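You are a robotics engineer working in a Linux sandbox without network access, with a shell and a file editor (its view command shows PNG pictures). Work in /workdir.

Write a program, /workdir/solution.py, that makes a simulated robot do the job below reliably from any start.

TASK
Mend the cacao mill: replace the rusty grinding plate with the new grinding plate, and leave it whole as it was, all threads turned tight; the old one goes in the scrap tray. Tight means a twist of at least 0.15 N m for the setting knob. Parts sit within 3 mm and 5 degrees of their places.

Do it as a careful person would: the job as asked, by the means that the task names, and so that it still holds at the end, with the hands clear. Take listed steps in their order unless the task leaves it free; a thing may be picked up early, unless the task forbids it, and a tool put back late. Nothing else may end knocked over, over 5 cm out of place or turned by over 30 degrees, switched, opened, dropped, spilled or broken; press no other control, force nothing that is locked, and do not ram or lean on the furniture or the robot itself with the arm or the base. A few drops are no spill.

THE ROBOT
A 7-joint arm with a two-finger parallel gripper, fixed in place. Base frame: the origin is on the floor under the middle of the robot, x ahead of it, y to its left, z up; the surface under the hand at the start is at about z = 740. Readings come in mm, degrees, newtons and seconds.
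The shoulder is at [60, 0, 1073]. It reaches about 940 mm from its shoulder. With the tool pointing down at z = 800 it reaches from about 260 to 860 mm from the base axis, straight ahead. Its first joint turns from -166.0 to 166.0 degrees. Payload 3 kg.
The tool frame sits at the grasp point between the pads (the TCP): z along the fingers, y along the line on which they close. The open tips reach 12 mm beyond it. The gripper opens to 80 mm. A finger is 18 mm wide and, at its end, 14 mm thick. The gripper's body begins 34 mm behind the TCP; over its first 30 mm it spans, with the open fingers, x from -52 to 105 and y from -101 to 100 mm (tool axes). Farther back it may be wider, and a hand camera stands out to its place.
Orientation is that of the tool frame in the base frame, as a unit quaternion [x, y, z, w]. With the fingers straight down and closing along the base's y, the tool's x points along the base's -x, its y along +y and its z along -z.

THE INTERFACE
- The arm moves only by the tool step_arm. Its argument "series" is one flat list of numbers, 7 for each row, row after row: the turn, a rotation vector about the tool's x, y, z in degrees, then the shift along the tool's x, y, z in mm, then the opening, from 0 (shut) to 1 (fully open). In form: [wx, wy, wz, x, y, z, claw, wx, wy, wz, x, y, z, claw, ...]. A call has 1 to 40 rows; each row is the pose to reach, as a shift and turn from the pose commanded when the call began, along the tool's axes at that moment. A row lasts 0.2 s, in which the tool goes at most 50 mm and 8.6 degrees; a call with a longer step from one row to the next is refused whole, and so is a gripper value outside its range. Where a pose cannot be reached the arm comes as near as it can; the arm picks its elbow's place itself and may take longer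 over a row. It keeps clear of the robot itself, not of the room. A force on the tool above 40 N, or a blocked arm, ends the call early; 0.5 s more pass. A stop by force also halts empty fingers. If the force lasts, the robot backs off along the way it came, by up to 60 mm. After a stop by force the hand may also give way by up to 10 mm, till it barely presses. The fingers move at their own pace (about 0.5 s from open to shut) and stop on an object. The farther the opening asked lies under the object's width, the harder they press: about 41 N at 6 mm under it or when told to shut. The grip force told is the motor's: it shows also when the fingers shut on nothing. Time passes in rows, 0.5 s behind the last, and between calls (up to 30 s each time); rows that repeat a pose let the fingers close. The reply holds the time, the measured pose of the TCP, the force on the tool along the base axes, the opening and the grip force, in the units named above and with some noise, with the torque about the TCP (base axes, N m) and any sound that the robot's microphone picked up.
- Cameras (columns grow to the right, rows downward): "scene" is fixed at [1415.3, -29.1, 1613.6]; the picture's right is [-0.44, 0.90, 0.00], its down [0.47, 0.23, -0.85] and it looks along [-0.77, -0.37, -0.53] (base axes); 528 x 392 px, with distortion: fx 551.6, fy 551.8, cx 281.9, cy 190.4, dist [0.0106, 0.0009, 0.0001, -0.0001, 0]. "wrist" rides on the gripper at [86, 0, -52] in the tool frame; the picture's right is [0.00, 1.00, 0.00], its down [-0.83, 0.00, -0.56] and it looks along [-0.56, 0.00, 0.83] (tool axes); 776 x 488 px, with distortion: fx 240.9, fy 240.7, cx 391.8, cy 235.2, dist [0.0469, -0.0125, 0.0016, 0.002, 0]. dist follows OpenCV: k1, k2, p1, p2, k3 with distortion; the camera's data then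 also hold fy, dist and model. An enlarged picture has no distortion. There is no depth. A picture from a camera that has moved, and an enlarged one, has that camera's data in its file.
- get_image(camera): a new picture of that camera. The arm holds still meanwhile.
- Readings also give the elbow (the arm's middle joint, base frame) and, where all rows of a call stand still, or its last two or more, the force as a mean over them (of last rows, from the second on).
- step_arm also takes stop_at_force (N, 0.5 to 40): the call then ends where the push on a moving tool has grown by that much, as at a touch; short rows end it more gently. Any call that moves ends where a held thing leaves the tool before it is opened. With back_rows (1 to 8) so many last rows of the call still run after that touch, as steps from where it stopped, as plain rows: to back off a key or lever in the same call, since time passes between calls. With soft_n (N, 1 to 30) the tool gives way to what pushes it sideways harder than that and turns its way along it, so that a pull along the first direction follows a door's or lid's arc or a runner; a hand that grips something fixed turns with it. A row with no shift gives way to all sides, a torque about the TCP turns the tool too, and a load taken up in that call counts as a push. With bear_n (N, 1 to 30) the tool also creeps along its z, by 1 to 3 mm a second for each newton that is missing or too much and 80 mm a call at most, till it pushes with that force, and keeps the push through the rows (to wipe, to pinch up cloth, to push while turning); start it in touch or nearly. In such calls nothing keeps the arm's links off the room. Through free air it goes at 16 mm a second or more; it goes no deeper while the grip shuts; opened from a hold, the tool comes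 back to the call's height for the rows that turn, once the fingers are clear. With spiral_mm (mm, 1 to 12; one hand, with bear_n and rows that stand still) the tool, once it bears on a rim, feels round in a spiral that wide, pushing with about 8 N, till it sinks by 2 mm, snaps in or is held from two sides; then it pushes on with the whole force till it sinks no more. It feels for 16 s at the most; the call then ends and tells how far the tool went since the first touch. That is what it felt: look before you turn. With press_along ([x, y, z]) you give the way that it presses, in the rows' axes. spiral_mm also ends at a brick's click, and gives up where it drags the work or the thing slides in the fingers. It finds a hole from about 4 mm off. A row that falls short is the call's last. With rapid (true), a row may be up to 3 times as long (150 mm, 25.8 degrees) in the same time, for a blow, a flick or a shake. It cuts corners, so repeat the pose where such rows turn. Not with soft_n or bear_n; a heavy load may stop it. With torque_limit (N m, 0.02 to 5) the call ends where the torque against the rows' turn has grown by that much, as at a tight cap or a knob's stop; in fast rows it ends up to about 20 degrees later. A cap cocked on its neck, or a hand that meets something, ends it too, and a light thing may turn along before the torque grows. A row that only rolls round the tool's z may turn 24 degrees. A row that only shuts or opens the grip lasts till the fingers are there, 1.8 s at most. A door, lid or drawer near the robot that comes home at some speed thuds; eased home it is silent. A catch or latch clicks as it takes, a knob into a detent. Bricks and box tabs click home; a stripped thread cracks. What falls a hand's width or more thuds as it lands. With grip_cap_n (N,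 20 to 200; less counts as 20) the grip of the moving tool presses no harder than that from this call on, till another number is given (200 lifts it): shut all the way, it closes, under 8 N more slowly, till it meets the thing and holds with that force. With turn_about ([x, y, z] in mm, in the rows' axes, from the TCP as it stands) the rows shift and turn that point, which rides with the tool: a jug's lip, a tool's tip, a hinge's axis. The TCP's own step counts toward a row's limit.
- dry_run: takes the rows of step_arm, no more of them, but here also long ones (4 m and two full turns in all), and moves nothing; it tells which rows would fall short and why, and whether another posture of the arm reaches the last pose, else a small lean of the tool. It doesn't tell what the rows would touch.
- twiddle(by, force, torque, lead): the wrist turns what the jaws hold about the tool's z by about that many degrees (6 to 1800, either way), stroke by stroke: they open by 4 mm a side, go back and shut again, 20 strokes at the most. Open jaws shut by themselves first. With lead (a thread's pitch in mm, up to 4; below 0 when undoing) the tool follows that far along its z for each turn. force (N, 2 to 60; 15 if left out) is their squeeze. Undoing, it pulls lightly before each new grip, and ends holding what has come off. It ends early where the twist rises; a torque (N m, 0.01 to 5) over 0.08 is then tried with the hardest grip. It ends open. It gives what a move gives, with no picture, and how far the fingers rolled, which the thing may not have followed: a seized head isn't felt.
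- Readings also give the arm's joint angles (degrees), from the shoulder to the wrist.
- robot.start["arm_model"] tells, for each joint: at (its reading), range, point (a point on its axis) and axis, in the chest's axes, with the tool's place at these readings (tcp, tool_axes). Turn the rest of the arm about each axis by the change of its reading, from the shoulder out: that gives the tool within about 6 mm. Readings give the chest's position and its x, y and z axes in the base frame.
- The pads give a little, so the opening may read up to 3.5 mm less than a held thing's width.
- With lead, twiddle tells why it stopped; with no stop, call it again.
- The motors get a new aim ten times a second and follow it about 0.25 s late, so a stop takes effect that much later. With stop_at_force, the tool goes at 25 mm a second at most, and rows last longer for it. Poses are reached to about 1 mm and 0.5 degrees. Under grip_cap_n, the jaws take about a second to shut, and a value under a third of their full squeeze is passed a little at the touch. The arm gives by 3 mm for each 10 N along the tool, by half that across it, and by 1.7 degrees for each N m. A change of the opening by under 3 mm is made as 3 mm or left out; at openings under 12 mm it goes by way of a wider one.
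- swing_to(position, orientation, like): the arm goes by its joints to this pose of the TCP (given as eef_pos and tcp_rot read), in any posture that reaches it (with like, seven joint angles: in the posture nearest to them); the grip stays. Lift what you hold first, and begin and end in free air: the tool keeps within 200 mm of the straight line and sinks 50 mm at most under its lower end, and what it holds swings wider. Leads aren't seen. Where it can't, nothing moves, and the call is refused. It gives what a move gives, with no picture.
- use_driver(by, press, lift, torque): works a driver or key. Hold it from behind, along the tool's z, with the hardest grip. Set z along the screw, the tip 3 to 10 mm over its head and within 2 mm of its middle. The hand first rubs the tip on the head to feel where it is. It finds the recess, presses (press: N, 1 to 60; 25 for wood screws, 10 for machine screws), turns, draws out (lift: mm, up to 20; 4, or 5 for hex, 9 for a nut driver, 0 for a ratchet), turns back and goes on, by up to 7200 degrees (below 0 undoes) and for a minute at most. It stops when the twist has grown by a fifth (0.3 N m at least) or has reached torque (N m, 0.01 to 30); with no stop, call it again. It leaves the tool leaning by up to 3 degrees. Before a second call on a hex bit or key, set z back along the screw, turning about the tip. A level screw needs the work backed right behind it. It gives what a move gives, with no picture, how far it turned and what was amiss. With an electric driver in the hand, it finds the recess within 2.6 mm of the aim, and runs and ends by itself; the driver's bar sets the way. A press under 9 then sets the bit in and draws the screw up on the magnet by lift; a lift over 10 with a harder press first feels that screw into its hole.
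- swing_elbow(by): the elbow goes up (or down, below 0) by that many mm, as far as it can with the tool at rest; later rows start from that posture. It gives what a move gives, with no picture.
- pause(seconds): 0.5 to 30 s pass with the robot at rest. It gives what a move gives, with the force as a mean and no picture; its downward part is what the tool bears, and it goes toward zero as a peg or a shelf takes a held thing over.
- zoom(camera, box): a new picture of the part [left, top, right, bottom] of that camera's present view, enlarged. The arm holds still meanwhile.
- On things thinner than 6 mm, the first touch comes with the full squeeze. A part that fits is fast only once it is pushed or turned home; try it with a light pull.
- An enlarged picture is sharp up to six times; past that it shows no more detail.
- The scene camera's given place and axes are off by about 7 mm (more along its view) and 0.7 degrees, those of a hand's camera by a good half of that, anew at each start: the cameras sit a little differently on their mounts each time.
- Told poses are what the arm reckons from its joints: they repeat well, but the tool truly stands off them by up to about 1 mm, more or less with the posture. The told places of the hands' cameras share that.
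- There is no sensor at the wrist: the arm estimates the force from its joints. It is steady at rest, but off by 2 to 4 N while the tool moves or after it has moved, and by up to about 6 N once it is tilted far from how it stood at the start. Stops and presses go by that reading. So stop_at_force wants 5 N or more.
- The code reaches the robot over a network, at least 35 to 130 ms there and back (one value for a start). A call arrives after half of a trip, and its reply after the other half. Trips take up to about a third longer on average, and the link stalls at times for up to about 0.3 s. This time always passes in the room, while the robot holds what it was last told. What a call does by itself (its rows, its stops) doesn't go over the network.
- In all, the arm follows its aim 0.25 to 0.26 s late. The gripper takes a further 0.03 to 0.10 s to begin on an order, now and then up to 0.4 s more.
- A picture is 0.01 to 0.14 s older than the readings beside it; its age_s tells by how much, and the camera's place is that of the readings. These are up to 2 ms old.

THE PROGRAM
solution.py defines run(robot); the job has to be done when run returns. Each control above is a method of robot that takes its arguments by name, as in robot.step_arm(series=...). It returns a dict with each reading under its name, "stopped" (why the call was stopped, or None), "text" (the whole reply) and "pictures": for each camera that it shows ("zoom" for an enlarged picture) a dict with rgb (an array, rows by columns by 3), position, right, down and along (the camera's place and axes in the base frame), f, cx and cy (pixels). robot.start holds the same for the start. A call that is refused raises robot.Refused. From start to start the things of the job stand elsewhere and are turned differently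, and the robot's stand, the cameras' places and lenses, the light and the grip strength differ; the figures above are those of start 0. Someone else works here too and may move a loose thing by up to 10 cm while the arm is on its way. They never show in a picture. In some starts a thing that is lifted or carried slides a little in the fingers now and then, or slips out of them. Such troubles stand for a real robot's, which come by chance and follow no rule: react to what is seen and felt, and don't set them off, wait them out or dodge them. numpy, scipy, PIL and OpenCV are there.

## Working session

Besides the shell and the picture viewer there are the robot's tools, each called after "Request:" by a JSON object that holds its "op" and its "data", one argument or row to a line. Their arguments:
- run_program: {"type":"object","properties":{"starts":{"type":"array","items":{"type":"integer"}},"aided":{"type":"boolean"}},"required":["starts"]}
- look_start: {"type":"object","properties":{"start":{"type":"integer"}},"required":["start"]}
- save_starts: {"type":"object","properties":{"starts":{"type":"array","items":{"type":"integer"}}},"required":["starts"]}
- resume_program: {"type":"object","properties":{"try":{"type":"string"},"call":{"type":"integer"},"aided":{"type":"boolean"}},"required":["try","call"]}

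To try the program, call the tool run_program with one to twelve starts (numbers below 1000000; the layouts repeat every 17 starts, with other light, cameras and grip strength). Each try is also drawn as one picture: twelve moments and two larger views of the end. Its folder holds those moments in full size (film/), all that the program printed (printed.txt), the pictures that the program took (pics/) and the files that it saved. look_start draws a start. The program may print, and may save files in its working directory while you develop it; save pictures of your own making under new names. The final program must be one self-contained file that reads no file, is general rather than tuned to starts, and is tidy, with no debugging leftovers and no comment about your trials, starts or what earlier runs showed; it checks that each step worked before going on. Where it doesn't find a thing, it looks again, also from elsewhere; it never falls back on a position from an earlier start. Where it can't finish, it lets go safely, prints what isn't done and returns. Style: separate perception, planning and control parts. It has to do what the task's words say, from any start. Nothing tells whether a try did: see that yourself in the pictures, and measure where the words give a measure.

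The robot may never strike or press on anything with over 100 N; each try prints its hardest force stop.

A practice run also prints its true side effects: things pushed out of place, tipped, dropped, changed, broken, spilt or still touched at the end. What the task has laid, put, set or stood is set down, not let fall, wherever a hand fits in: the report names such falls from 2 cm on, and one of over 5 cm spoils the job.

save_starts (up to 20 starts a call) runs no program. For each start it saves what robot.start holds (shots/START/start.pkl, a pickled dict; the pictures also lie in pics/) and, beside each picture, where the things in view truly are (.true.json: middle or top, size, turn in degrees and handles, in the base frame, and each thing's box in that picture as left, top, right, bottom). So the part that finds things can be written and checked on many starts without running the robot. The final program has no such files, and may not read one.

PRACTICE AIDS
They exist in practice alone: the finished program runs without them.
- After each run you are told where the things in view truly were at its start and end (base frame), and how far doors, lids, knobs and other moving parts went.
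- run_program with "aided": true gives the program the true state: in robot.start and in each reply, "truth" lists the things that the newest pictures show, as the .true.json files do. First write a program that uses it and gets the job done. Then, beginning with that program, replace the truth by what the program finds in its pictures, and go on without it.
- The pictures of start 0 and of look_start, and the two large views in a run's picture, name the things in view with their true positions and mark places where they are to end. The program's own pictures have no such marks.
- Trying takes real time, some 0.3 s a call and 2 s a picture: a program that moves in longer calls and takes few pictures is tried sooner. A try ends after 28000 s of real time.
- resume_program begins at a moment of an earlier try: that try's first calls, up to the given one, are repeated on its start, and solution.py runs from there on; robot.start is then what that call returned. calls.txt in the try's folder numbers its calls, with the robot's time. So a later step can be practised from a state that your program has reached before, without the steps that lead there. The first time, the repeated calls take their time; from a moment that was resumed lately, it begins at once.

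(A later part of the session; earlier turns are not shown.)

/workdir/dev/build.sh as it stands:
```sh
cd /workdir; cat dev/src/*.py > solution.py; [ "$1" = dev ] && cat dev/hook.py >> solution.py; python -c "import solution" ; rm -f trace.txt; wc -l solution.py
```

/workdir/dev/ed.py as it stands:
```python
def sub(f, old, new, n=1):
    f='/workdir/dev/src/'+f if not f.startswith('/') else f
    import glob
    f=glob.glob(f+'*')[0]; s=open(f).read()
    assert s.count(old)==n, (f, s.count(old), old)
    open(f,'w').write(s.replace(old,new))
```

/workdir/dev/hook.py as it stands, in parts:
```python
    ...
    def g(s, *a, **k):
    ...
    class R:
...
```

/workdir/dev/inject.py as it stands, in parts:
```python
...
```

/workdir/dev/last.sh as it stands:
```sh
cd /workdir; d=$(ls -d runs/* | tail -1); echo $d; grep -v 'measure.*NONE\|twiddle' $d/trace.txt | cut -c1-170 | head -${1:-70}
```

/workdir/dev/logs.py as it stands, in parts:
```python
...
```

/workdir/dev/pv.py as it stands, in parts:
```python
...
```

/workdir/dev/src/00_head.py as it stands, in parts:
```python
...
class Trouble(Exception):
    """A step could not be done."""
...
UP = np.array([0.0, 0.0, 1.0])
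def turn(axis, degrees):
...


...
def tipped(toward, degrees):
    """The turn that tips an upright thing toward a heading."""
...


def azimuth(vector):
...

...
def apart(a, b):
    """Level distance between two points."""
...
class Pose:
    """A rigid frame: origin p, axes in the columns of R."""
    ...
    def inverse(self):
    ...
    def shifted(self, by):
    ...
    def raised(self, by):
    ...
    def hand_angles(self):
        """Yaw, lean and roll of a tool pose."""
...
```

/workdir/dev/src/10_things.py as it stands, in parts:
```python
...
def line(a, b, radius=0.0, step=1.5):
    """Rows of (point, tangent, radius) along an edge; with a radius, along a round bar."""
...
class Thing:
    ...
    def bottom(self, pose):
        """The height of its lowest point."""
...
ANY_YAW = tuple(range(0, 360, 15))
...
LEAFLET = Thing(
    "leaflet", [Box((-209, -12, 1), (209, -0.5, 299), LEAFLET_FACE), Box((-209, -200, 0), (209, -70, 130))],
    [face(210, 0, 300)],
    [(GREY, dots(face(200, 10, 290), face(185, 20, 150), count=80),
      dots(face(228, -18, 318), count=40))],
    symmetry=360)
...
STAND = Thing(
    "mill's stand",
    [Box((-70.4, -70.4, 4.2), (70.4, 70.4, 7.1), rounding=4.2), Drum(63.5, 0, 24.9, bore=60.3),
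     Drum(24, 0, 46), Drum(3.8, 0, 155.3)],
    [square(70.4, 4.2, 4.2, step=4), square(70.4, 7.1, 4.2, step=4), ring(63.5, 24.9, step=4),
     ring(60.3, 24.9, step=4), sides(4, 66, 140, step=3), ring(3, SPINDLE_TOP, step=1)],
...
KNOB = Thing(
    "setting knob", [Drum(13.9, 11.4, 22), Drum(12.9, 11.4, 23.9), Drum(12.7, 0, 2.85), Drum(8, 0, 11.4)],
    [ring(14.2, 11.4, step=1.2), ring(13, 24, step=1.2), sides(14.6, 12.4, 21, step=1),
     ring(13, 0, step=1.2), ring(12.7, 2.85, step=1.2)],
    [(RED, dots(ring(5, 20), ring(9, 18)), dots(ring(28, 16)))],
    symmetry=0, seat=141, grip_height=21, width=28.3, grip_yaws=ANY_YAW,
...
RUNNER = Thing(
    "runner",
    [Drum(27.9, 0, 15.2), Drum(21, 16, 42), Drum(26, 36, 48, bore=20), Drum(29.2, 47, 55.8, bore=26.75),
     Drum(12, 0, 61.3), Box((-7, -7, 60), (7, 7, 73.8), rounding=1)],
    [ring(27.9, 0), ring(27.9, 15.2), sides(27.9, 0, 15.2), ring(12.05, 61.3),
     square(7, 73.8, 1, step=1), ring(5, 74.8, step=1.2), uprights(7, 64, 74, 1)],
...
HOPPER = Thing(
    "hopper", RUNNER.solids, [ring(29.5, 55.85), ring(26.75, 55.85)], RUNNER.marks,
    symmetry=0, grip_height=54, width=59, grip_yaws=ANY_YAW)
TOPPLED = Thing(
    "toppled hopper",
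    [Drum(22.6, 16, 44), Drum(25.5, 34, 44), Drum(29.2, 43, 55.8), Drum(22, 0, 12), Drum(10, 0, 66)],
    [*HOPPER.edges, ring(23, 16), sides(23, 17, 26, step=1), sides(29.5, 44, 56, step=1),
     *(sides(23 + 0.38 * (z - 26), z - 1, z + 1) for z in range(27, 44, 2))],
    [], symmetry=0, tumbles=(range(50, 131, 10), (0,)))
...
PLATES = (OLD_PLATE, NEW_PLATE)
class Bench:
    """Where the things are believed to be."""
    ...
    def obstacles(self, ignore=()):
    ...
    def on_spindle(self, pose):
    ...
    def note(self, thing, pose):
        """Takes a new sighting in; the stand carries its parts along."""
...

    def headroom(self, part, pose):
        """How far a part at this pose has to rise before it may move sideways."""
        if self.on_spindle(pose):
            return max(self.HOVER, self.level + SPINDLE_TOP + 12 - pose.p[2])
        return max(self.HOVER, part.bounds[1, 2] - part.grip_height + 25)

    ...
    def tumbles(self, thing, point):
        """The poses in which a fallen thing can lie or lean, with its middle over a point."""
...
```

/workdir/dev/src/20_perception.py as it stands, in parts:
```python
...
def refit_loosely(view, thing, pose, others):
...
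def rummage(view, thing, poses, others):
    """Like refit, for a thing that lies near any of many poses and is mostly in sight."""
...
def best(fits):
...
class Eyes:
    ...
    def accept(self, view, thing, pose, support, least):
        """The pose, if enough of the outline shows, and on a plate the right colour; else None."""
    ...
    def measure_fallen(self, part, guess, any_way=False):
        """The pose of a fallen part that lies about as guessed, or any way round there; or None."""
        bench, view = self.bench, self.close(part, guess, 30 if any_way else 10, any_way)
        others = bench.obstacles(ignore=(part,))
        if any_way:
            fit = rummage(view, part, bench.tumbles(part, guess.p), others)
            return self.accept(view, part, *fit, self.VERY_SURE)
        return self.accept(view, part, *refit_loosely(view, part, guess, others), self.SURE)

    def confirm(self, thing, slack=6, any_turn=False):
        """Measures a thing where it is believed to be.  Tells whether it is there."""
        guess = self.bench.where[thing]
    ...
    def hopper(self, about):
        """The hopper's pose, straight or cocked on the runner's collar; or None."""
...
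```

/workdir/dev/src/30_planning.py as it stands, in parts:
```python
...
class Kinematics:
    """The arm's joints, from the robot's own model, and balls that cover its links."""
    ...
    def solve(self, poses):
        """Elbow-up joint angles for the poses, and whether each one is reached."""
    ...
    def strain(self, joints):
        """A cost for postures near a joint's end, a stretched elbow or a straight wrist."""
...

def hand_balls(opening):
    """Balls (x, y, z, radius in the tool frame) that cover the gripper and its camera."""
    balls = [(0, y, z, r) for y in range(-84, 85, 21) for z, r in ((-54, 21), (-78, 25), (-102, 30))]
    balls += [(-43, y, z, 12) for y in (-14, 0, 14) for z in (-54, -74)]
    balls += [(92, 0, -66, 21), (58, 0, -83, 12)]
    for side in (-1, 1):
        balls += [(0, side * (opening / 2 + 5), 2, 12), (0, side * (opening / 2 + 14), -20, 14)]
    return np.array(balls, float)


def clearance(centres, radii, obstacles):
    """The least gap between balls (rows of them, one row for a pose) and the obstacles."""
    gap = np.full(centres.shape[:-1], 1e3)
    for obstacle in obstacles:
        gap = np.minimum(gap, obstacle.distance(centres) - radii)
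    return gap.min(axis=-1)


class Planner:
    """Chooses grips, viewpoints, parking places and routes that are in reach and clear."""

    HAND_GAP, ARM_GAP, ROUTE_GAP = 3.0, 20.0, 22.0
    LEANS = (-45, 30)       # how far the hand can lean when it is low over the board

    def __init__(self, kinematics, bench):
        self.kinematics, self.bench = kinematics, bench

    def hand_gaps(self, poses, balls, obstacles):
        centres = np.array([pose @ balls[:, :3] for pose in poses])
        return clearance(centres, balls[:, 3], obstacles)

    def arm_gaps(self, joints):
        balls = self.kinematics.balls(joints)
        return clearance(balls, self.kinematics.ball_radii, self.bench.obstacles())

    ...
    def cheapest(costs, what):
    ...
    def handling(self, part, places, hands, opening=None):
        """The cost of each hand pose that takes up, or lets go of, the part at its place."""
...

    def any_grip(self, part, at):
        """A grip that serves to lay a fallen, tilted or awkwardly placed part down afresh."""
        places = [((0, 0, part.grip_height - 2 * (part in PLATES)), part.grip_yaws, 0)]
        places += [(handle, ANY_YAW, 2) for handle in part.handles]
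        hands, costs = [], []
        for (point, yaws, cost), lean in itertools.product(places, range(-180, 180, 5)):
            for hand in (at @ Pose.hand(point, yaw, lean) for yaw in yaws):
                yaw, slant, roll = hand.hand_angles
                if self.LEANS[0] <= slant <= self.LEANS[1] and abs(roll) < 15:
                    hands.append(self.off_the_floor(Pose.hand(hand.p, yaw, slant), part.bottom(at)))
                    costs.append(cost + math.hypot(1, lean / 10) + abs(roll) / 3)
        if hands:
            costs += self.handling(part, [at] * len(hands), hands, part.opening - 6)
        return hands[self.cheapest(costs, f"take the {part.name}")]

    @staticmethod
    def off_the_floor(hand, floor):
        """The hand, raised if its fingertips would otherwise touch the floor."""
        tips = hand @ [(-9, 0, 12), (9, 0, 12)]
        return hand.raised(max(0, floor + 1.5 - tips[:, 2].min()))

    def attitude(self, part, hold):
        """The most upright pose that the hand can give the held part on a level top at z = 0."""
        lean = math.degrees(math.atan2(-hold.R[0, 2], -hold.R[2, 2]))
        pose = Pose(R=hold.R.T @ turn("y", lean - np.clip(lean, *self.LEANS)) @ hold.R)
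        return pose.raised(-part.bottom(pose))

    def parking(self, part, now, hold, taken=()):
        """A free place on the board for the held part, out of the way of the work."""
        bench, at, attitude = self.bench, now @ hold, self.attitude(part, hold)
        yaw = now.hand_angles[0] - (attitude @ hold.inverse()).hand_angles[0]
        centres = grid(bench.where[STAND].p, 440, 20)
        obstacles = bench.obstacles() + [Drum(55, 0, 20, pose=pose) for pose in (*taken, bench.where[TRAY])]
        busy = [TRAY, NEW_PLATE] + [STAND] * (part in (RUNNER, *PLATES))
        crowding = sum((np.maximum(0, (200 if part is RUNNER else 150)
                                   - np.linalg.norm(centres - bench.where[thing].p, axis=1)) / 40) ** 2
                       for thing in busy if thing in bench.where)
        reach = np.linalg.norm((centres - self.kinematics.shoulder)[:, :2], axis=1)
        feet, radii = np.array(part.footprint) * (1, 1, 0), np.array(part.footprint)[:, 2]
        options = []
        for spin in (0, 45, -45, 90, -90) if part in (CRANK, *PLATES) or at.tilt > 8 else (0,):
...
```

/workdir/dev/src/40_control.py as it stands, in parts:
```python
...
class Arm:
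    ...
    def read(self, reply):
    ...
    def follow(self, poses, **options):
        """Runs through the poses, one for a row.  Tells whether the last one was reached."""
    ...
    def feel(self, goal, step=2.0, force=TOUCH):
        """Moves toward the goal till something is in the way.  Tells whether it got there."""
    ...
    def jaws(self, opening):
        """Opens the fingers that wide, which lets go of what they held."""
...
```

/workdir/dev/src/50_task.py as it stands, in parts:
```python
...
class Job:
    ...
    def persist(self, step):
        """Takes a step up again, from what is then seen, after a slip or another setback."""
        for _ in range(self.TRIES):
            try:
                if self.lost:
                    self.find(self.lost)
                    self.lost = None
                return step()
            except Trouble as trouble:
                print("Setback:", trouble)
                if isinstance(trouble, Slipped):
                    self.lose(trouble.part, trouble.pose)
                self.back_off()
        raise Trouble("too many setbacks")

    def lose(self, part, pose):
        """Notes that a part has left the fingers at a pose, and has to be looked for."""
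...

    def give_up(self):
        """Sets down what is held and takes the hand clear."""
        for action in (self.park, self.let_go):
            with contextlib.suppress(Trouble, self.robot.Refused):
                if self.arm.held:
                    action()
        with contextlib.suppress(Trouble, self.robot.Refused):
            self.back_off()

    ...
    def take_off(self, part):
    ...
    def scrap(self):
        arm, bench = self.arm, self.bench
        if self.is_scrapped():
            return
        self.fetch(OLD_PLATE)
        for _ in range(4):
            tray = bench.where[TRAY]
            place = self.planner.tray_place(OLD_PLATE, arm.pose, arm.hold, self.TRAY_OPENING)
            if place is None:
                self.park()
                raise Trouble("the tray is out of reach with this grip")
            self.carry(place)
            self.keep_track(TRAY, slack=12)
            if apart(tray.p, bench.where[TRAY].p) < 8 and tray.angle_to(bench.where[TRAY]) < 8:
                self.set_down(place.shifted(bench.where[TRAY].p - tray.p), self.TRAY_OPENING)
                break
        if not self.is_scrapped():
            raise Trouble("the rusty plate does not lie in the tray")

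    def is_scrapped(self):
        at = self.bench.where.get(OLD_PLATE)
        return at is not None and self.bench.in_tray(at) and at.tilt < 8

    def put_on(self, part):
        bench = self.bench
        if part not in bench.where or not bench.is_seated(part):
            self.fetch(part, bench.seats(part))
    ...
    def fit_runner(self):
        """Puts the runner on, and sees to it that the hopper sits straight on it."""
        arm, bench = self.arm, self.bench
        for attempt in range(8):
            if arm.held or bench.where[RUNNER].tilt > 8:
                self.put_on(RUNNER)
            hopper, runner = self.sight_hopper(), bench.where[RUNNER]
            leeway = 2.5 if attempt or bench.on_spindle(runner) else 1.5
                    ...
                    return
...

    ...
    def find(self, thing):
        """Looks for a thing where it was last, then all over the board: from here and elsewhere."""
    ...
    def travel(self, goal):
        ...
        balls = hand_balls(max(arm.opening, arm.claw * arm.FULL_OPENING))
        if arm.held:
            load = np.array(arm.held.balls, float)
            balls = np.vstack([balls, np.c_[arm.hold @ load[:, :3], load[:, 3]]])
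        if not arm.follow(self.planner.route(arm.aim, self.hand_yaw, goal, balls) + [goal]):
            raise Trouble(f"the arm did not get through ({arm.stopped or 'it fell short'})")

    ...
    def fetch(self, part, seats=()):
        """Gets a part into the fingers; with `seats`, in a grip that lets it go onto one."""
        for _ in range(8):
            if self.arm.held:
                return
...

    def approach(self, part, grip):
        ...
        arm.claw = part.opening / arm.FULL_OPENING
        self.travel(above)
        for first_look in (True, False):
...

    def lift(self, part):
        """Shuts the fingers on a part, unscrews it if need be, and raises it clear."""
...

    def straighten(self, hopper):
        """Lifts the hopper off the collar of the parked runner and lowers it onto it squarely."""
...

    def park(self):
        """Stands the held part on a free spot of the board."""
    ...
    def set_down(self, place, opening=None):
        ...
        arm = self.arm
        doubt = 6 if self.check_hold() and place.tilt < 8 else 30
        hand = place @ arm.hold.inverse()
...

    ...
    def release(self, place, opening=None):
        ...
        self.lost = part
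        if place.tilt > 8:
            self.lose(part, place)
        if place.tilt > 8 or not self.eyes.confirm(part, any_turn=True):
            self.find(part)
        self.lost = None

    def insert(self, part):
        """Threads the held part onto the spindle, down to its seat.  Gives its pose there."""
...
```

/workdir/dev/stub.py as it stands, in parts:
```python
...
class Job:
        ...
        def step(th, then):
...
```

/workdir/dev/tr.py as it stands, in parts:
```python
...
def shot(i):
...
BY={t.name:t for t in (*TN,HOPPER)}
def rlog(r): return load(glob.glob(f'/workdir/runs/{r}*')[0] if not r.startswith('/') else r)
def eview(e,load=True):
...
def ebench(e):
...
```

View /tmp/a.png

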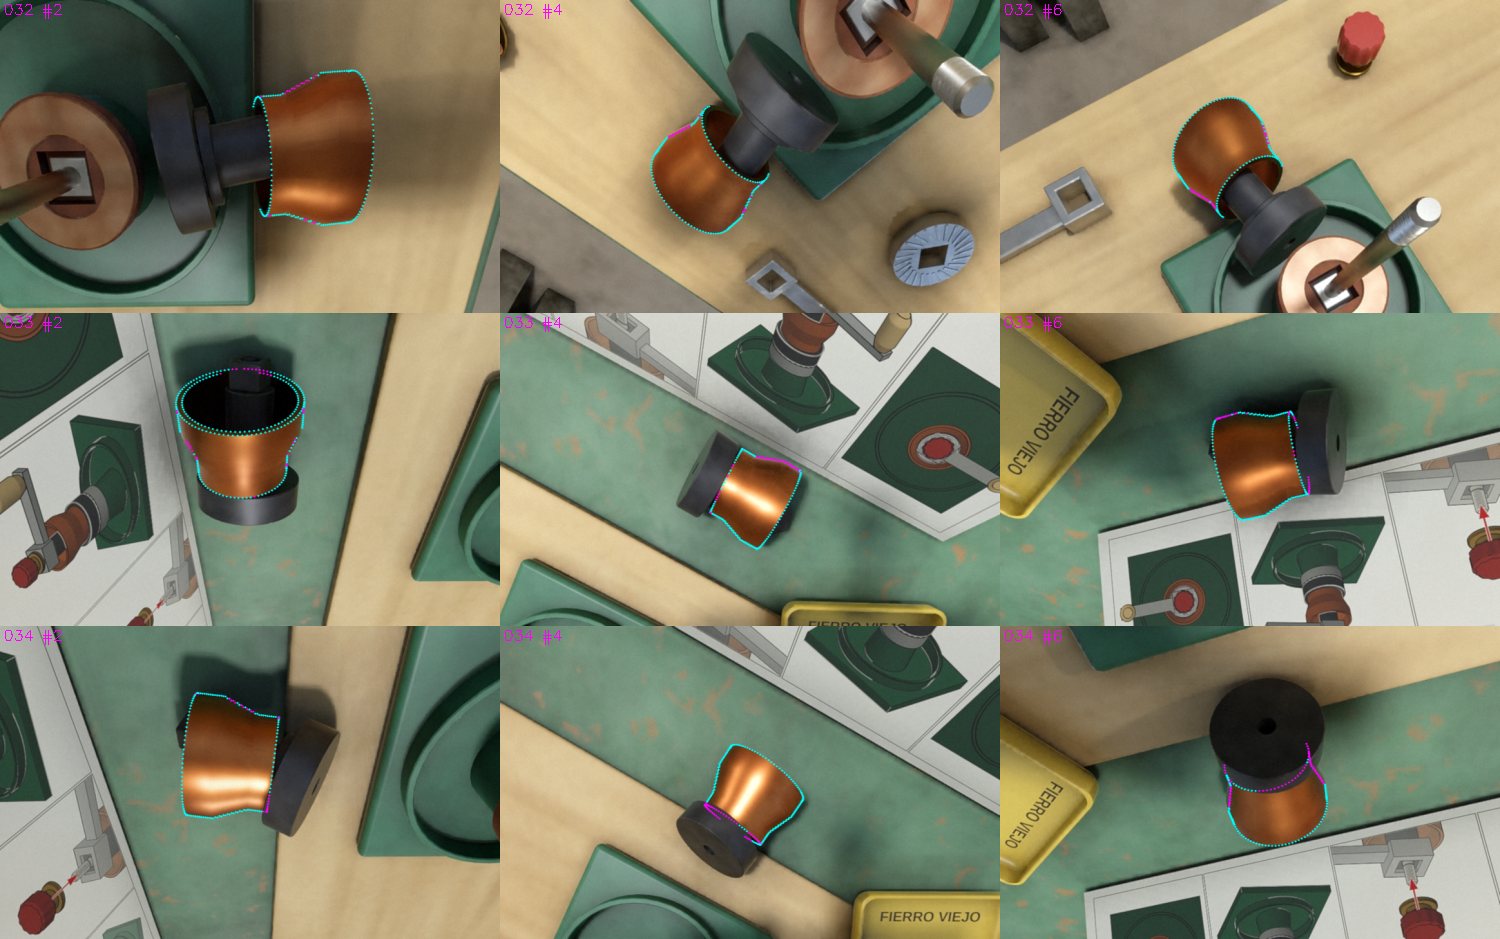

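```bash
cd /workdir; cat > /tmp/e6.py <<'E'
import sys; sys.path.insert(0,'/workdir/dev')
from ed import sub
sub('20','''        if any_way:
            fit = rummage(view, part, bench.tumbles(part, guess.p), others)
            return self.accept(view, part, *fit, self.VERY_SURE)
        return self.accept(view, part, *refit_loosely(view, part, guess, others), self.SURE)
''','''        if any_way:
            fit = best(rummage(view, shape, bench.tumbles(shape, guess.p), others)
                       for shape in ((RUNNER, TOPPLED) if part is RUNNER else (part,)))
            return self.accept(view, part, *fit, self.VERY_SURE)
        shape = TOPPLED if bench.is_toppled(part) else part
        return self.accept(view, part, *refit_loosely(view, shape, guess, others), self.SURE)
''')
sub('10','''    def headroom(self, part, pose):''','''    def is_toppled(self, part):
        """Whether it is the runner, lying on its side.  Its pose is then that of its hopper."""
        return part is RUNNER and self.where[part].tilt > 45

    def headroom(self, part, pose):''')
sub('30','''self.kinematics.ball_radii, self.bench.obstacles())''','''self.kinematics.ball_radii, [*self.bench.obstacles(), self.bench.table])''')
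s=open('/workdir/dev/src/30_planning.py').read()
a=s.index('    def any_grip('); b=s.index('    def attitude(')
s=s[:a]+'''    def any_grip(self, part, at):
        """A grip that serves to lay a fallen, tilted or awkwardly placed part down afresh."""
        places = [((0, 0, part.grip_height - 2 * (part in PLATES)), part.grip_yaws, 0)]
        places += [(handle, ANY_YAW, 2) for handle in part.handles]
        floor, hands, costs = part.bottom(at), [], []
        for (point, yaws, cost), lean in itertools.product(places, range(-180, 180, 5)):
            for hand in (at @ Pose.hand(point, yaw, lean) for yaw in yaws):
                yaw, slant, roll = hand.hand_angles
                for shy in (0, 5) * int(abs(slant) < 52 and abs(roll) < 15):
                    grip = Pose.hand(hand @ (0, 0, -shy), yaw, slant)
                    tips = grip @ [(-9, 0, 12), (9, 0, 12)]
                    grip = grip.raised(max(0, floor + 1.5 - tips[:, 2].min()))
                    if self.body_height(grip) > floor + 5:
                        hands.append(grip)
                        costs.append(cost + shy + math.hypot(1, lean / 10) + abs(roll) / 3)
        if hands:
            costs += self.handling(part, [at] * len(hands), hands, part.opening - 10)
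        return hands[self.cheapest(costs, f"take the {part.name}")]

    @staticmethod
    def body_height(hand):
        """The height of the lowest point of the gripper's body and camera."""
        return ((hand @ BODY_BALLS[:, :3])[:, 2] - BODY_BALLS[:, 3]).min()

    def righting(self, at):
        """The grip on the toppled hopper, and the angle by which to swing it up."""
        lying = Pose(at.p, turn("ZY", (azimuth(at.R[:, 2]), at.tilt)))
        options = [(lying @ Pose.hand((0, 0, 48), yaw, lean * way), at.tilt - left)
                   for yaw, way in ((0, 1), (180, -1)) for lean in range(-100, -29, 10)
                   for left in (0, 10, 20, 30)]
        paths = [self.swing(at, *option, count=4) for option in options]
        costs = self.costs([[path[0].raised(Bench.HOVER), *path] for path in paths], ignore=(RUNNER,))
        costs += [((at.tilt - angle) / 12) ** 2 for _, angle in options]
        costs[[min(map(self.body_height, path)) < TOPPLED.bottom(at) + 8 for path in paths]] = np.inf
        return options[self.cheapest(costs, "stand the runner up")]

    @staticmethod
    def swing(at, grip, angle, count):
        """Hand poses that swing the toppled hopper up, about the rim of the runner's foot."""
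        toward = azimuth(at.R[:, 2])
        foot = at.p + turn("ZY", (toward, at.tilt)) @ (28, 0, -3)
        return [Pose(foot + 10 * share * UP, tipped(toward, -angle * share)) @ grip.shifted(-foot)
                for share in np.linspace(0, 1, count)]

'''+s[b:]
a=s.index('def hand_balls('); b=s.index('def clearance(')
s=s[:a]+'''# Balls (x, y, z, radius in the tool frame) that cover the gripper's body and its camera.
BODY_BALLS = np.array(
    [(0, y, z, r) for y in range(-84, 85, 21) for z, r in ((-54, 21), (-78, 25), (-102, 30))]
    + [(-43, y, z, 12) for y in (-14, 0, 14) for z in (-54, -74)]
    + [(92, 0, -66, 21), (58, 0, -83, 12)], float)


def hand_balls(opening):
    fingers = [(0, side * (opening / 2 + out), z, radius)
               for side in (-1, 1) for out, z, radius in ((5, 2, 12), (14, -20, 14))]
    return np.vstack([BODY_BALLS, fingers])


'''+s[b:]
open('/workdir/dev/src/30_planning.py','w').write(s)
sub('30','''    LEANS = (-45, 30)       # how far the hand can lean when it is low over the board''','''    LEANS = (-45, 30)       # how far the hand may lean when it sets a part down''')
sub('50','''            if arm.held or bench.where[RUNNER].tilt > 8:
                self.put_on(RUNNER)
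''','''            if arm.held:
                self.put_on(RUNNER)
            elif RUNNER in bench.fallen or bench.where[RUNNER].tilt > 8:
                self.take_off(RUNNER)
''')
s=open('/workdir/dev/src/50_task.py').read()
a=s.index('        for _ in range(8):\n            if self.arm.held:'); b=s.index('        self.travel(above)')
s=s[:a]+'''        arm, bench = self.arm, self.bench
        for _ in range(10):
            if arm.held:
                return
            if bench.is_toppled(part):
                self.stand_up()
                continue
            at_mill = seats or bench.on_spindle(bench.where[part])
            grip = self.planner.grip(part, arm.pose, seats) if at_mill else None
            if grip:
                there = self.approach(part, grip, part.opening)
            else:
                there = self.approach(part, self.planner.any_grip(part, bench.where[part]), part.opening - 8)
            if there:
                self.lift(part)
                if seats and not grip:
                    self.park()
        raise Trouble(f"the {part.name} could not be taken")

    def approach(self, part, grip, opening):
        """Brings the open fingers round a part.  Tells whether it was where it was thought to be."""
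        arm, bench = self.arm, self.bench
        above = grip.raised(bench.headroom(part, bench.where[part]))
        arm.claw = opening / arm.FULL_OPENING
'''+s[b:]
open('/workdir/dev/src/50_task.py','w').write(s)
sub('50','''    def straighten(self, hopper):''','''    def stand_up(self):
        """Swings the toppled runner back onto its foot, by its hopper."""
        arm, bench = self.arm, self.bench
        grip, angle = self.planner.righting(bench.where[RUNNER])
        if self.approach(RUNNER, grip, arm.FULL_OPENING):
            arm.jaws(HOPPER.width - 4)
            arm.follow(self.planner.swing(bench.where[RUNNER], arm.aim, angle, 36), stop_at_force=20)
            arm.feel(arm.aim.raised(-20))
            arm.jaws(arm.FULL_OPENING)
            self.lose(RUNNER, arm.pose)
            arm.line(arm.aim.raised(Bench.HOVER))
            self.recover()

    def straighten(self, hopper):''')
sub('50','''                if self.lost:
                    self.find(self.lost)
                    self.lost = None
                return step()
''','''                self.recover()
                return step()
''')
sub('50','''                    self.lose(trouble.part, trouble.pose)
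''','''                    self.lose(trouble.part, trouble.pose)
                elif not self.arm.held:
                    self.lost = self.lost or next(iter(self.bench.fallen), None)
''')
sub('50','''    def give_up(self):''','''    def recover(self):
        """Looks for the part that has been lost from sight, if there is one."""
        if self.lost:
            self.find(self.lost)
            self.lost = None

    def give_up(self):''')
sub('50','''        if place.tilt > 8:
            self.lose(part, place)
        if place.tilt > 8 or not self.eyes.confirm(part, any_turn=True):
            self.find(part)
        self.lost = None
''','''        if place.tilt > 1:
            self.lose(part, place)
        elif self.eyes.confirm(part, any_turn=True):
            self.lost = None
        self.recover()
''')
sub('50','''place.tilt < 8 else 30''','''place.tilt < 1 else 30''')
E
python /tmp/e6.py; sh dev/build.sh dev; cat > /tmp/t.py <<'E'
import sys,time; sys.path.insert(0,'/workdir/dev')
from tr import *
BY[LEAFLET.name]=LEAFLET; st,_=shot(115)
e=rlog('048')[8]; b=ebench(e); P=Planner(Kinematics(st),b); at=b.where[KNOB]
for a in (at,Pose(at.p-[2,0,6.5])):
    t0=time.time()
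    try: h=P.any_grip(KNOB,a); print(a.inverse()@h.p,h.hand_angles,time.time()-t0)
    except Trouble as x: print(x,time.time()-t0)
for r in ('032','033','034'):
    e=rlog(r)[2]; b=ebench(e); c=np.array(e['truth']['copper hopper']['centre'],float); p,s=rummage(eview(e),TOPPLED,b.tumbles(TOPPLED,c),b.obstacles()); b.note(RUNNER,p); P=Planner(Kinematics(st),b)
    try: g,a=P.righting(p); print(r,p.tilt,azimuth(p.R[:,2]),g.hand_angles,a,P.kinematics.solve(P.swing(p,g,a,3))[0].round())
    except Trouble as x: print(r,azimuth(p.R[:,2]),x)
E
cd dev; python /tmp/t.py
```

```text
2036 solution.py
no clear way to take the setting knob 1.2378778457641602
no clear way to take the setting knob 1.4411535263061523
032 92.839534879187 no clear way to stand the runner up
033 -179.3882832418785 no clear way to stand the runner up
034 -94.77769572214667 no clear way to stand the runner up/tmp/t.py:7: UserWarning: Gimbal lock detected. Setting third angle to zero since it is not possible to uniquely determine all angles.
  try: h=P.any_grip(KNOB,a); print(a.inverse()@h.p,h.hand_angles,time.time()-t0)
/workdir/dev/src/30_planning.py:139: UserWarning: Gimbal lock detected. Setting third angle to zero since it is not possible to uniquely determine all angles.
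  joints, reached = self.kinematics.solve(poses)
/workdir/dev/src/30_planning.py:64: UserWarning: Gimbal lock detected. Setting third angle to zero since it is not possible to uniquely determine all angles.
  joints[:, 6] = joints[:, 0] - [self.wound_yaw(pose) for pose in poses]
```

```bash
cd /workdir; cat > /tmp/e7.py <<'E'
import sys; sys.path.insert(0,'/workdir/dev')
from ed import sub
sub('00','''        angles = Rotation.from_matrix(self.R @ turn("y", -180)).as_euler("ZYX", degrees=True)
        return angles * [1, -1, 1]
''','''        x, y, z = self.R.T
        return np.degrees([math.atan2(-x[1], -x[0]), math.atan2(-x[2], math.hypot(x[0], x[1])),
                           math.atan2(y[2], -z[2])])
''')
E
python /tmp/e7.py; cat > /tmp/t.py <<'E'
import sys,time; sys.path.insert(0,'/workdir/dev')
from tr import *
print(Pose.hand((0,0,0),130,-40,12).hand_angles)
BY[LEAFLET.name]=LEAFLET; st,_=shot(115)
e=rlog('048')[8]; b=ebench(e); P=Planner(Kinematics(st),b); at=Pose(b.where[KNOB].p-[2,0,6.5])
out=azimuth(at.p-b.where[STAND].p); print(out,apart(at.p,b.where[STAND].p))
def show(hs,op,ign,tag):
    j,ok=P.kinematics.solve(hs); print(tag,[tuple(h.hand_angles[:2].round().astype(int).tolist()) for h in (hs[0],hs[-1])],'ok',ok*1,'hand',P.hand_gaps(hs,hand_balls(op),b.obstacles(ign)).round(),'arm',P.arm_gaps(j).round(),'strain',P.kinematics.strain(j).round(),'body',round(min(map(P.body_height,hs))-752))
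for yaw,l in ((out,30),(out,35),(out,40),(out,45),(out+180,-50),(out+180,-60),(out+150,-50)):
  for shy in (0,7):
    h=Pose.hand(at@(0,0,21),yaw,l); h=Pose(h@(0,0,-shy),h.R); show([h,h.raised(45)],42,[KNOB],shy)
for r in ('032','033','034'):
    e=rlog(r)[2]; b=ebench(e); c=np.array(e['truth']['copper hopper']['centre'],float); p,s=rummage(eview(e),TOPPLED,b.tumbles(TOPPLED,c),b.obstacles()); b.note(RUNNER,p); P=Planner(Kinematics(st),b)
    lying = Pose(p.p, turn("ZY", (azimuth(p.R[:, 2]), p.tilt))); print(r,p.p)
    for yaw,way in ((0,1),(180,-1)):
        for lean in (-90,-75,-60,-45):
            show(P.swing(p,lying @ Pose.hand((0, 0, 48), yaw, lean * way),p.tilt-25,4),80,[RUNNER],(yaw,lean))
E
cd dev; python /tmp/t.py
```

```text
[130. -40.  12.]
48.907880665491376 44.091785626998885
0 [(49, 30), (49, 30)] ok [1 1] hand [-32. -24.] arm [-32.   4.] strain [0. 0.] body 24
7 [(49, 30), (49, 30)] ok [1 1] hand [-35. -27.] arm [-25.  11.] strain [0. 0.] body 30
0 [(49, 35), (49, 35)] ok [1 1] hand [-36. -28.] arm [-30.   4.] strain [0. 0.] body 14
7 [(49, 35), (49, 35)] ok [1 1] hand [-32. -24.] arm [-23.   9.] strain [0. 0.] body 19
0 [(49, 40), (49, 40)] ok [1 1] hand [-36. -30.] arm [-23.   1.] strain [0. 0.] body 4
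7 [(49, 40), (49, 40)] ok [1 1] hand [-30. -25.] arm [-17.   4.] strain [0. 0.] body 9
0 [(49, 45), (49, 45)] ok [1 1] hand [-35. -30.] arm [-16.  -1.] strain [0. 0.] body -6
7 [(49, 45), (49, 45)] ok [1 1] hand [-32. -27.] arm [-10.   1.] strain [0. 0.] body -1
0 [(-131, -50), (-131, -50)] ok [1 1] hand [-30. -30.] arm [-15.  -1.] strain [0. 0.] body 23
7 [(-131, -50), (-131, -50)] ok [1 1] hand [-30. -27.] arm [-9.  1.] strain [0. 0.] body 28
0 [(-131, -60), (-131, -60)] ok [1 1] hand [-29. -31.] arm [-10.   3.] strain [0. 0.] body 11
7 [(-131, -60), (-131, -60)] ok [1 1] hand [-23. -30.] arm [-3.  6.] strain [0. 0.] body 15
0 [(-161, -50), (-161, -50)] ok [1 1] hand [-27. -30.] arm [-55. -50.] strain [1. 1.] body 23
7 [(-161, -50), (-161, -50)] ok [1 1] hand [-26. -24.] arm [-58. -46.] strain [1. 0.] body 28
032 [ 602.5  -404.95  789.15]
(0, -90) [(-87, 10), (-87, -65)] ok [0 0 1 1] hand [  5.  -3. -24.  -9.] arm [ 539.  446. -161.  -75.] strain [inf inf  3.  1.] body -101
(0, -75) [(-87, -5), (-87, -80)] ok [0 0 1 1] hand [  6. -16. -29.  15.] arm [ 428.  396. -116.  -17.] strain [inf inf  1.  1.] body -102
(0, -60) [(-87, -20), (93, -85)] ok [0 0 1 0] hand [ -1. -25.  -4.  29.] arm [554.  57. -63.  40.] strain [inf inf  1. inf] body -96
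(0, -45) [(-87, -35), (93, -70)] ok [0 0 1 1] hand [ -7. -19.  22.  29.] arm [-37.  38.  -4.  45.] strain [inf inf  1.  9.] body -84
(180, -90) [(93, -10), (93, 65)] ok [0 0 1 1] hand [ -0.  -3. -24.  -9.] arm [  20. -145. -161.  -75.] strain [inf inf  3.  3.] body -101
(180, -75) [(93, 5), (93, 80)] ok [0 1 1 1] hand [  6. -16. -29.  15.] arm [ -56. -201. -117.  -18.] strain [inf inf  3.  4.] body -102
(180, -60) [(93, 20), (-87, 85)] ok [0 1 1 0] hand [ -1. -25.  -4.  29.] arm [-163. -164.  -63.   40.] strain [inf  3.  3. inf] body -96
(180, -45) [(93, 35), (-87, 70)] ok [1 1 1 1] hand [ -7. -19.  22.  29.] arm [-214. -116.   -5.   45.] strain [inf  3.  4.  9.] body -99
033 [ 589.38 -660.8   770.19]
(0, -90) [(1, 1), (1, -65)] ok [0 0 0 0] hand [-16. -19. -24. -33.] arm [  6.  50.   8. 336.] strain [ 6. inf inf inf] body -114
(0, -75) [(1, -14), (1, -80)] ok [0 0 0 0] hand [-17. -21. -27. -27.] arm [-18.  20. 471. 536.] strain [ 5. inf inf inf] body -111
(0, -60) [(1, -29), (-179, -85)] ok [0 0 0 1] hand [-18. -24. -34. -33.] arm [-18. 382. 578.   0.] strain [ 5. inf inf  3.] body -101
(0, -45) [(1, -44), (-179, -70)] ok [0 0 0 1] hand [-19. -27. -31. -22.] arm [  5. 277. 387.  36.] strain [inf inf inf  2.] body -85
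(180, -90) [(-179, -1), (-179, 65)] ok [0 0 0 0] hand [-16. -19. -24. -33.] arm [277. 109. 171. 160.] strain [inf inf inf inf] body -114
(180, -75) [(-179, 14), (-179, 80)] ok [0 0 0 0] hand [-17. -21. -27. -27.] arm [ 85. 180. 154. 144.] strain [inf inf inf inf] body -111
(180, -60) [(-179, 29), (1, 85)] ok [0 0 0 1] hand [-18. -24. -34. -33.] arm [169. 117. 116.  -0.] strain [inf inf inf  3.] body -106
(180, -45) [(-179, 44), (1, 70)] ok [0 0 0 1] hand [-19. -27. -31. -22.] arm [100. 108. 159.  36.] strain [inf inf inf  2.] body -115
034 [ 602.09 -583.69  775.16]
(0, -90) [(85, 6), (85, -65)] ok [0 0 0 0] hand [ 23. -16.  -4.   3.] arm [-41. 105.  89.  62.] strain [ 6. inf inf inf] body -113
(0, -75) [(85, -9), (85, -80)] ok [0 0 0 0] hand [  8. -25. -20.   8.] arm [-37.  93.  56.  41.] strain [inf inf inf inf] body -113
(0, -60) [(85, -24), (-95, -85)] ok [0 0 0 0] hand [  3. -15. -20.  19.] arm [-59.  68.  40.  40.] strain [inf inf inf inf] body -105
(0, -45) [(85, -39), (-95, -70)] ok [0 0 0 0] hand [ -8. -35. -12.  36.] arm [-51.  84.  18.  65.] strain [inf inf inf inf] body -91
(180, -90) [(-95, -6), (-95, 65)] ok [0 0 0 0] hand [17.  6. -4.  3.] arm [40. 99. 85. 34.] strain [inf inf inf inf] body -113
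(180, -75) [(-95, 9), (-95, 80)] ok [0 0 0 0] hand [ 13.  -4. -20.   8.] arm [82. 60. 28. 20.] strain [inf inf inf inf] body -113
(180, -60) [(-95, 24), (85, 85)] ok [0 0 0 0] hand [ -5. -15. -20.  19.] arm [114.  34.  15.  40.] strain [inf inf inf inf] body -105
(180, -45) [(-95, 39), (85, 70)] ok [0 0 0 0] hand [-13. -35. -12.  12.] arm [36. 15. 13. 64.] strain [inf inf inf inf] body -112
```

```bash
cd /workdir; cat > /tmp/e7.py <<'E'
import sys; sys.path.insert(0,'/workdir/dev')
from ed import sub
sub('30','for lean in range(-100, -29, 10)','for lean in range(30, 101, 10)')
sub('/tmp/t.py','((out,30),(out,35),(out,40),(out,45),(out+180,-50),(out+180,-60),(out+150,-50))','((out+180,30),(out+180,35),(out+180,40),(out+180,45),(out,-50),(out,-60),(out+150,35))')
sub('/tmp/t.py','(-90,-75,-60,-45)','(90,75,60,45)')
E
python /tmp/e7.py; cd dev; python /tmp/t.py
```

```text
[130. -40.  12.]
48.907880665491376 44.091785626998885
0 [(-131, 30), (-131, 30)] ok [1 1] hand [-4.  1.] arm [44. 61.] strain [inf inf] body 24
7 [(-131, 30), (-131, 30)] ok [1 1] hand [-4.  6.] arm [49. 68.] strain [inf inf] body 30
0 [(-131, 35), (-131, 35)] ok [0 1] hand [0. 7.] arm [52. 67.] strain [inf inf] body 14
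7 [(-131, 35), (-131, 35)] ok [0 1] hand [ 2. 12.] arm [58. 74.] strain [inf inf] body 19
0 [(-131, 40), (-131, 40)] ok [0 0] hand [ 0. 10.] arm [60. 73.] strain [inf inf] body 4
7 [(-131, 40), (-131, 40)] ok [0 0] hand [ 2. 15.] arm [66. 80.] strain [inf inf] body 9
0 [(-131, 45), (-131, 45)] ok [0 0] hand [ 1. 10.] arm [67. 79.] strain [inf inf] body -6
7 [(-131, 45), (-131, 45)] ok [0 0] hand [ 2. 15.] arm [73. 86.] strain [inf inf] body -1
0 [(49, -50), (49, -50)] ok [1 1] hand [-7. 10.] arm [74. 85.] strain [0. 0.] body 23
7 [(49, -50), (49, -50)] ok [1 1] hand [-0. 15.] arm [79. 91.] strain [0. 0.] body 28
0 [(49, -60), (49, -60)] ok [1 1] hand [ 1. 10.] arm [53. 93.] strain [0. 0.] body 11
7 [(49, -60), (49, -60)] ok [1 1] hand [ 0. 15.] arm [ 56. 100.] strain [1. 0.] body 15
0 [(-161, 35), (-161, 35)] ok [0 0] hand [-5. -3.] arm [49. 65.] strain [inf inf] body 14
7 [(-161, 35), (-161, 35)] ok [0 0] hand [-2.  2.] arm [55. 72.] strain [inf inf] body 19
032 [ 602.5  -404.95  789.15]
(0, 90) [(93, -10), (93, 65)] ok [1 1 1 0] hand [  5. -15. -24. -23.] arm [ 65.  12. -21.   9.] strain [ 0.  0.  0. inf] body 2
(0, 75) [(93, -25), (93, 50)] ok [1 1 1 0] hand [ 25. -21.  -3. -20.] arm [64. 47. -4.  2.] strain [ 1.  0.  0. inf] body 29
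(0, 60) [(93, -40), (93, 35)] ok [1 1 1 1] hand [ 25.  -1. -12. -23.] arm [65. 81. 22. -0.] strain [3. 0. 0. 0.] body 32
(0, 45) [(93, -55), (93, 20)] ok [1 1 1 1] hand [ 22.  24. -14.  -8.] arm [61. 81. 50.  8.] strain [6. 1. 0. 0.] body 14
(180, 90) [(-87, 10), (-87, -65)] ok [1 1 1 0] hand [ 25.  19. -24. -23.] arm [ 65.  13. -21.   9.] strain [ 0.  0.  0. inf] body 50
(180, 75) [(-87, 25), (-87, -50)] ok [1 1 1 0] hand [ 25.  34. -11. -20.] arm [64. 48. -4.  2.] strain [ 1.  0.  0. inf] body 30
(180, 60) [(-87, 40), (-87, -35)] ok [1 1 1 1] hand [ 25.  34.   4. -23.] arm [65. 82. 22. -0.] strain [4. 0. 0. 0.] body 1
(180, 45) [(-87, 55), (-87, -20)] ok [1 1 1 1] hand [22. 34. 21. -8.] arm [60. 81. 51.  8.] strain [7. 1. 0. 0.] body -28
033 [ 589.38 -660.8   770.19]
(0, 90) [(-179, -1), (-179, 65)] ok [0 0 0 0] hand [-24. -17. -16. -23.] arm [ 69.  49.  25. -19.] strain [inf inf inf inf] body -18
(0, 75) [(-179, -16), (-179, 50)] ok [1 0 0 0] hand [-24. -15. -12. -17.] arm [59. 75. 49.  4.] strain [inf inf inf inf] body 9
(0, 60) [(-179, -31), (-179, 35)] ok [1 0 0 0] hand [-26. -15. -10. -12.] arm [53. 74. 70. 35.] strain [ 1. inf inf inf] body 30
(0, 45) [(-179, -46), (-179, 20)] ok [1 1 0 0] hand [-26. -16.  -9.  -9.] arm [43. 65. 90. 64.] strain [ 0.  3. inf inf] body 13
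(180, 90) [(1, 1), (1, -65)] ok [0 0 0 0] hand [-24. -17. -16. -23.] arm [ 69.  51.  27. -16.] strain [inf inf inf inf] body 30
(180, 75) [(1, 16), (1, -50)] ok [1 0 0 0] hand [-24. -15. -12. -17.] arm [59. 76. 51.  8.] strain [ 1. inf inf inf] body 35
(180, 60) [(1, 31), (1, -35)] ok [1 0 0 0] hand [-26. -15. -10. -12.] arm [53. 74. 71. 38.] strain [ 0. inf inf inf] body 7
(180, 45) [(1, 46), (1, -20)] ok [1 1 0 0] hand [-26. -16.  -9.  -9.] arm [42. 65. 91. 66.] strain [ 0.  1. inf inf] body -23
034 [ 602.09 -583.69  775.16]
(0, 90) [(-95, -6), (-95, 65)] ok [0 1 1 0] hand [ 38.   1. -21. -29.] arm [ 60.  17. -24. -30.] strain [inf  0.  0. inf] body -13
(0, 75) [(-95, -21), (-95, 50)] ok [0 0 1 1] hand [ 22.  29.  -7. -31.] arm [ 79.  51.  14. -47.] strain [inf inf  0.  3.] body 15
(0, 60) [(-95, -36), (-95, 35)] ok [0 0 1 1] hand [  5.  51.   3. -17.] arm [ 82.  88.  44. -20.] strain [inf inf  0.  0.] body 24
(0, 45) [(-95, -51), (-95, 20)] ok [0 0 0 1] hand [-10.  38.  19. -18.] arm [68. 94. 75. 16.] strain [inf inf inf  0.] body 6
(180, 90) [(85, 6), (85, -65)] ok [0 1 1 1] hand [-10.  51.  20. -18.] arm [ 60.  17. -24. -30.] strain [inf  0.  0.  1.] body 36
(180, 75) [(85, 21), (85, -50)] ok [0 0 1 1] hand [-21.  27.  36.  -4.] arm [ 79.  51.  15. -47.] strain [inf inf  0.  0.] body 25
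(180, 60) [(85, 36), (85, -35)] ok [0 0 1 1] hand [-9.  2. 52. 14.] arm [ 82.  88.  44. -19.] strain [inf inf  0.  0.] body -4
(180, 45) [(85, 51), (85, -20)] ok [0 0 0 1] hand [-10. -18.  41.  26.] arm [67. 94. 75. 16.] strain [inf inf inf  0.] body -33
```

```bash
cd /workdir; cat > /tmp/e8.py <<'E'
import sys; sys.path.insert(0,'/workdir/dev')
from ed import sub
sub('30','for shy in (0, 5) * int(abs(slant) < 52 and abs(roll) < 15):','for shy in (0, 6) * int(abs(slant) < 62 and abs(roll) < 15):')
sub('30','''hands, part.opening - 10)''','''hands, part.opening - 10, least_gap=0)''')
sub('30','''    def costs(self, options, opening=80.0, ignore=()):''','''    def costs(self, options, opening=80.0, ignore=(), least_gap=HAND_GAP):''')
sub('30','''(hand < self.HAND_GAP)''','''(hand < least_gap)''')
sub('30','''    def handling(self, part, places, hands, opening=None):''','''    def handling(self, part, places, hands, opening=None, least_gap=HAND_GAP):''')
sub('30','''opening or part.opening, ignore=[part, *ignore])''','''opening or part.opening, [part, *ignore], least_gap)''')
sub('50','part.opening - 8)','part.opening - 10)')
E
python /tmp/e8.py; python dev/inject.py "dict(run='021_start115',entry=26,steps=[1,8],drops=[('setting knob',0,45)])"
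```

```text
2037 solution.py
```

Request:
{"op": "resume_program", "data": {
  "try": "runs/021_start115",
  "call": 96,
  "aided": true
}}

```text
start 115: the program ran to its end; ended at 738 s after 244 calls; force stops 0; side effects: none; picture: runs/049_start115/film.png
truly, at the start (base frame, mm): grinding plate middle [438.0, -428.0, 760.0], turned -122.0 degrees; mill runner middle [605.0, -467.0, 851.0], turned -180.0 degrees; copper hopper middle [605.0, -467.0, 850.0], turned -180.0 degrees; mill crank middle [565.0, -467.0, 898.0], turned -180.0 degrees; setting knob middle [605.0, -467.0, 905.0], turned -180.0 degrees; rusty grinding plate middle [605.0, -467.0, 806.0], turned -180.0 degrees; scrap top [415.0, -580.0, 756.0], turned -151.0 degrees
truly, at the end (base frame, mm): grinding plate middle [438.0, -428.0, 760.0], turned -122.0 degrees; mill runner middle [605.0, -467.0, 851.0], turned -180.0 degrees; copper hopper middle [605.0, -467.0, 850.0], turned -180.0 degrees; mill crank middle [565.0, -466.0, 898.0], turned 179.0 degrees; setting knob middle [605.0, -467.0, 905.0], turned 67.0 degrees; rusty grinding plate middle [605.0, -467.0, 806.0], turned -180.0 degrees; scrap top [415.0, -580.0, 756.0], turned -151.0 degrees; cacao mill stand middle [605.0, -467.0, 830.0], turned -180.0 degrees; cacao mill work board middle [605.0, -427.0, 746.0], turned -180.0 degrees; scrap tray middle [415.0, -580.0, 762.0], turned -151.0 degrees; leaflet middle [625.0, -791.0, 873.0], turned -177.0 degrees
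Setback: the setting knob slipped out of the fingers
Done: unscrew the setting knob
Done: screw the setting knob tight
```

```bash
cd /workdir; sh dev/last.sh 50
```

```text
runs/049_start115
 298.1 FETCH setting knob
 298.1 PARK 
 302.2    !! None ['heard: thud'] [634.6, -433.1, 935.1] [0.2, 0.0, -0.2] [-53.9, 40.2, 22.1, 82.9, -16.2, 59.8, -188.2]
 302.2 DROPPED setting knob [ 29.7  33.9 162.2]
 303.8 TROUBLE ('the setting knob slipped out of the fingers',)
 303.8 BACK_OFF 
 306.8 FIND setting knob
 306.8   fallen {'any_way': True} setting knob err [ 1.5 -0.7  6. ] yaw 0.0 tilt 0/0 sup 0.60 #6
 306.8 FETCH setting knob
 324.2   at [ 638.6 -430.3  838.7] [ 46. -55.   0.] q [-14.  65. -19.  61. -35.  80. -57.] gap 97
 324.2   fallen {} setting knob err [-0.1 -0.1  6.8] yaw 0.0 tilt 0/0 sup 0.53 #7
 328.1   feel True [-0.  -0.2 -0.4] [-2.3  0.4  2.3]
 329.1   fallen {} setting knob err [-0.6 -0.4  5.5] yaw -0.0 tilt 0/0 sup 0.57 #8
 335.7   shut 28.2 [-2.2  1.3  1.6]
 337.8   held setting knob err [ 0.3 -0.3  5.6] yaw 0.0 tilt 0/0 ('slid', array([-0.1,  0. , -0.4]), 0.0) sup 0.55 #9
 337.8 PARK 
 340.2   at [ 665.4 -326.7  823.5] [ 46. -45.   0.] q [ -9.  58. -13.  71. -29.  76. -51.] gap 121
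 340.2   held setting knob err [-0.2 -0.5  4.9] yaw 0.0 tilt 10/10 ('slid', array([ 0.1,  0. , -0.1]), 0.0) sup 0.55 #11
 346.8   feel False [ 0.3  0.  21.5] [-1.8  1.3 -0.7]
 349.9 FIND setting knob
 349.9   fallen {'any_way': True} setting knob err [0.7 0.  6.3] yaw -0.0 tilt 174/0 sup 0.57 #17
 349.9 FETCH setting knob
 359.7   at [ 668.2 -326.2  818.5] [ 49. -49.   0.] q [ -8.  59. -15.  70. -33.  77. -52.] gap 108
 359.7   fallen {} setting knob err [0.8 0.7 4.3] yaw -0.0 tilt 174/0 sup 0.56 #18
 363.7   feel True [-0.2 -0.1 -0.1] [-2.   0.8  0.6]
 364.7   fallen {} setting knob err [ 0.3 -0.   4.9] yaw -0.0 tilt 172/0 sup 0.54 #19
 367.4   shut 28.2 [-1.   0.4  0.7]
 369.6   held setting knob err [ 0.5 -0.3  5.5] yaw 0.0 tilt 172/0 ('slid', array([-0.1,  0. , -0.7]), 0.0) sup 0.49 #20
 369.6 PARK 
 374.8   at [ 814.4 -347.   811.4] [ 4. 30. -1.] q [-34.  63.  12.  69.  13.  24. -45.] gap 75
 374.8   held setting knob err [-6.4  0.1  0.7] yaw 0.0 tilt 93/79 ('slid', array([ 1.2,  0. , -0.7]), 0.0) sup 0.50 #22
 381.8   feel False [-0.  -0.5 18.1] [0.8 0.5 0.4]
 384.9 FIND setting knob
 384.9   fallen {'any_way': True} setting knob err [-1.2 -0.7  0.7] yaw -0.0 tilt 90/90 sup 0.65 #28
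 395.3   at [ 810.4 -352.   813.1] [ 3. 30.  0.] q [-35.  62.  13.  70.  13.  24. -46.] gap 72
 395.3   fallen {} setting knob err [-2.  -0.7  1.2] yaw -0.0 tilt 90/90 sup 0.65 #29
 399.3   feel True [-0.3  0.2 -0.1] [ 1.5  0.7 -0.1]
 400.3   fallen {} setting knob err [-7.4 -0.9  1. ] yaw -0.0 tilt 90/90 sup 0.48 #30
 403.6   at [ 805.  -352.3  813.4] [ 3. 25.  0.] q [-32.  62.   9.  68.  11.  30. -41.] gap 72
 403.6   fallen {} setting knob err [-2.1 -0.7  1.5] yaw -0.0 tilt 90/90 sup 0.65 #31
 406.4   at [ 810.  -352.4  814.1] [ 2. 30. -0.] q [-34.  62.  12.  70.  13.  24. -44.] gap 73
 406.4   fallen {} setting knob err [-1.7 -0.8  1.1] yaw 0.0 tilt 90/90 sup 0.65 #32
 410.5   feel True [ 0.5  0.4 -0.5] [ 0.   0.3 -1.2]
 415.3   fallen {} setting knob NONE true [821.0, -351.0, 765.0] yaw -87.0 tilt 90 sup 0.45 #33
 417.1 FIND setting knob
 417.1   fallen {'any_way': True} setting knob err [-1.4 -0.7  1.2] yaw 0.0 tilt 90/90 sup 0.63 #39
 427.5   at [ 810.8 -352.5  813.4] [ 3. 30. -0.] q [-35.  62.  13.  70.  13.  24. -45.] gap 72
 427.5   fallen {} setting knob err [-2.  -0.6  1.3] yaw 0.0 tilt 90/90 sup 0.65 #40
 431.5   feel True [ 0.1 -0.4  0.2] [ 0.1  1.7 -0.3]
 436.3   fallen {} setting knob err [-7.7 -1.   1.2] yaw 0.0 tilt 90/90 sup 0.49 #41
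```

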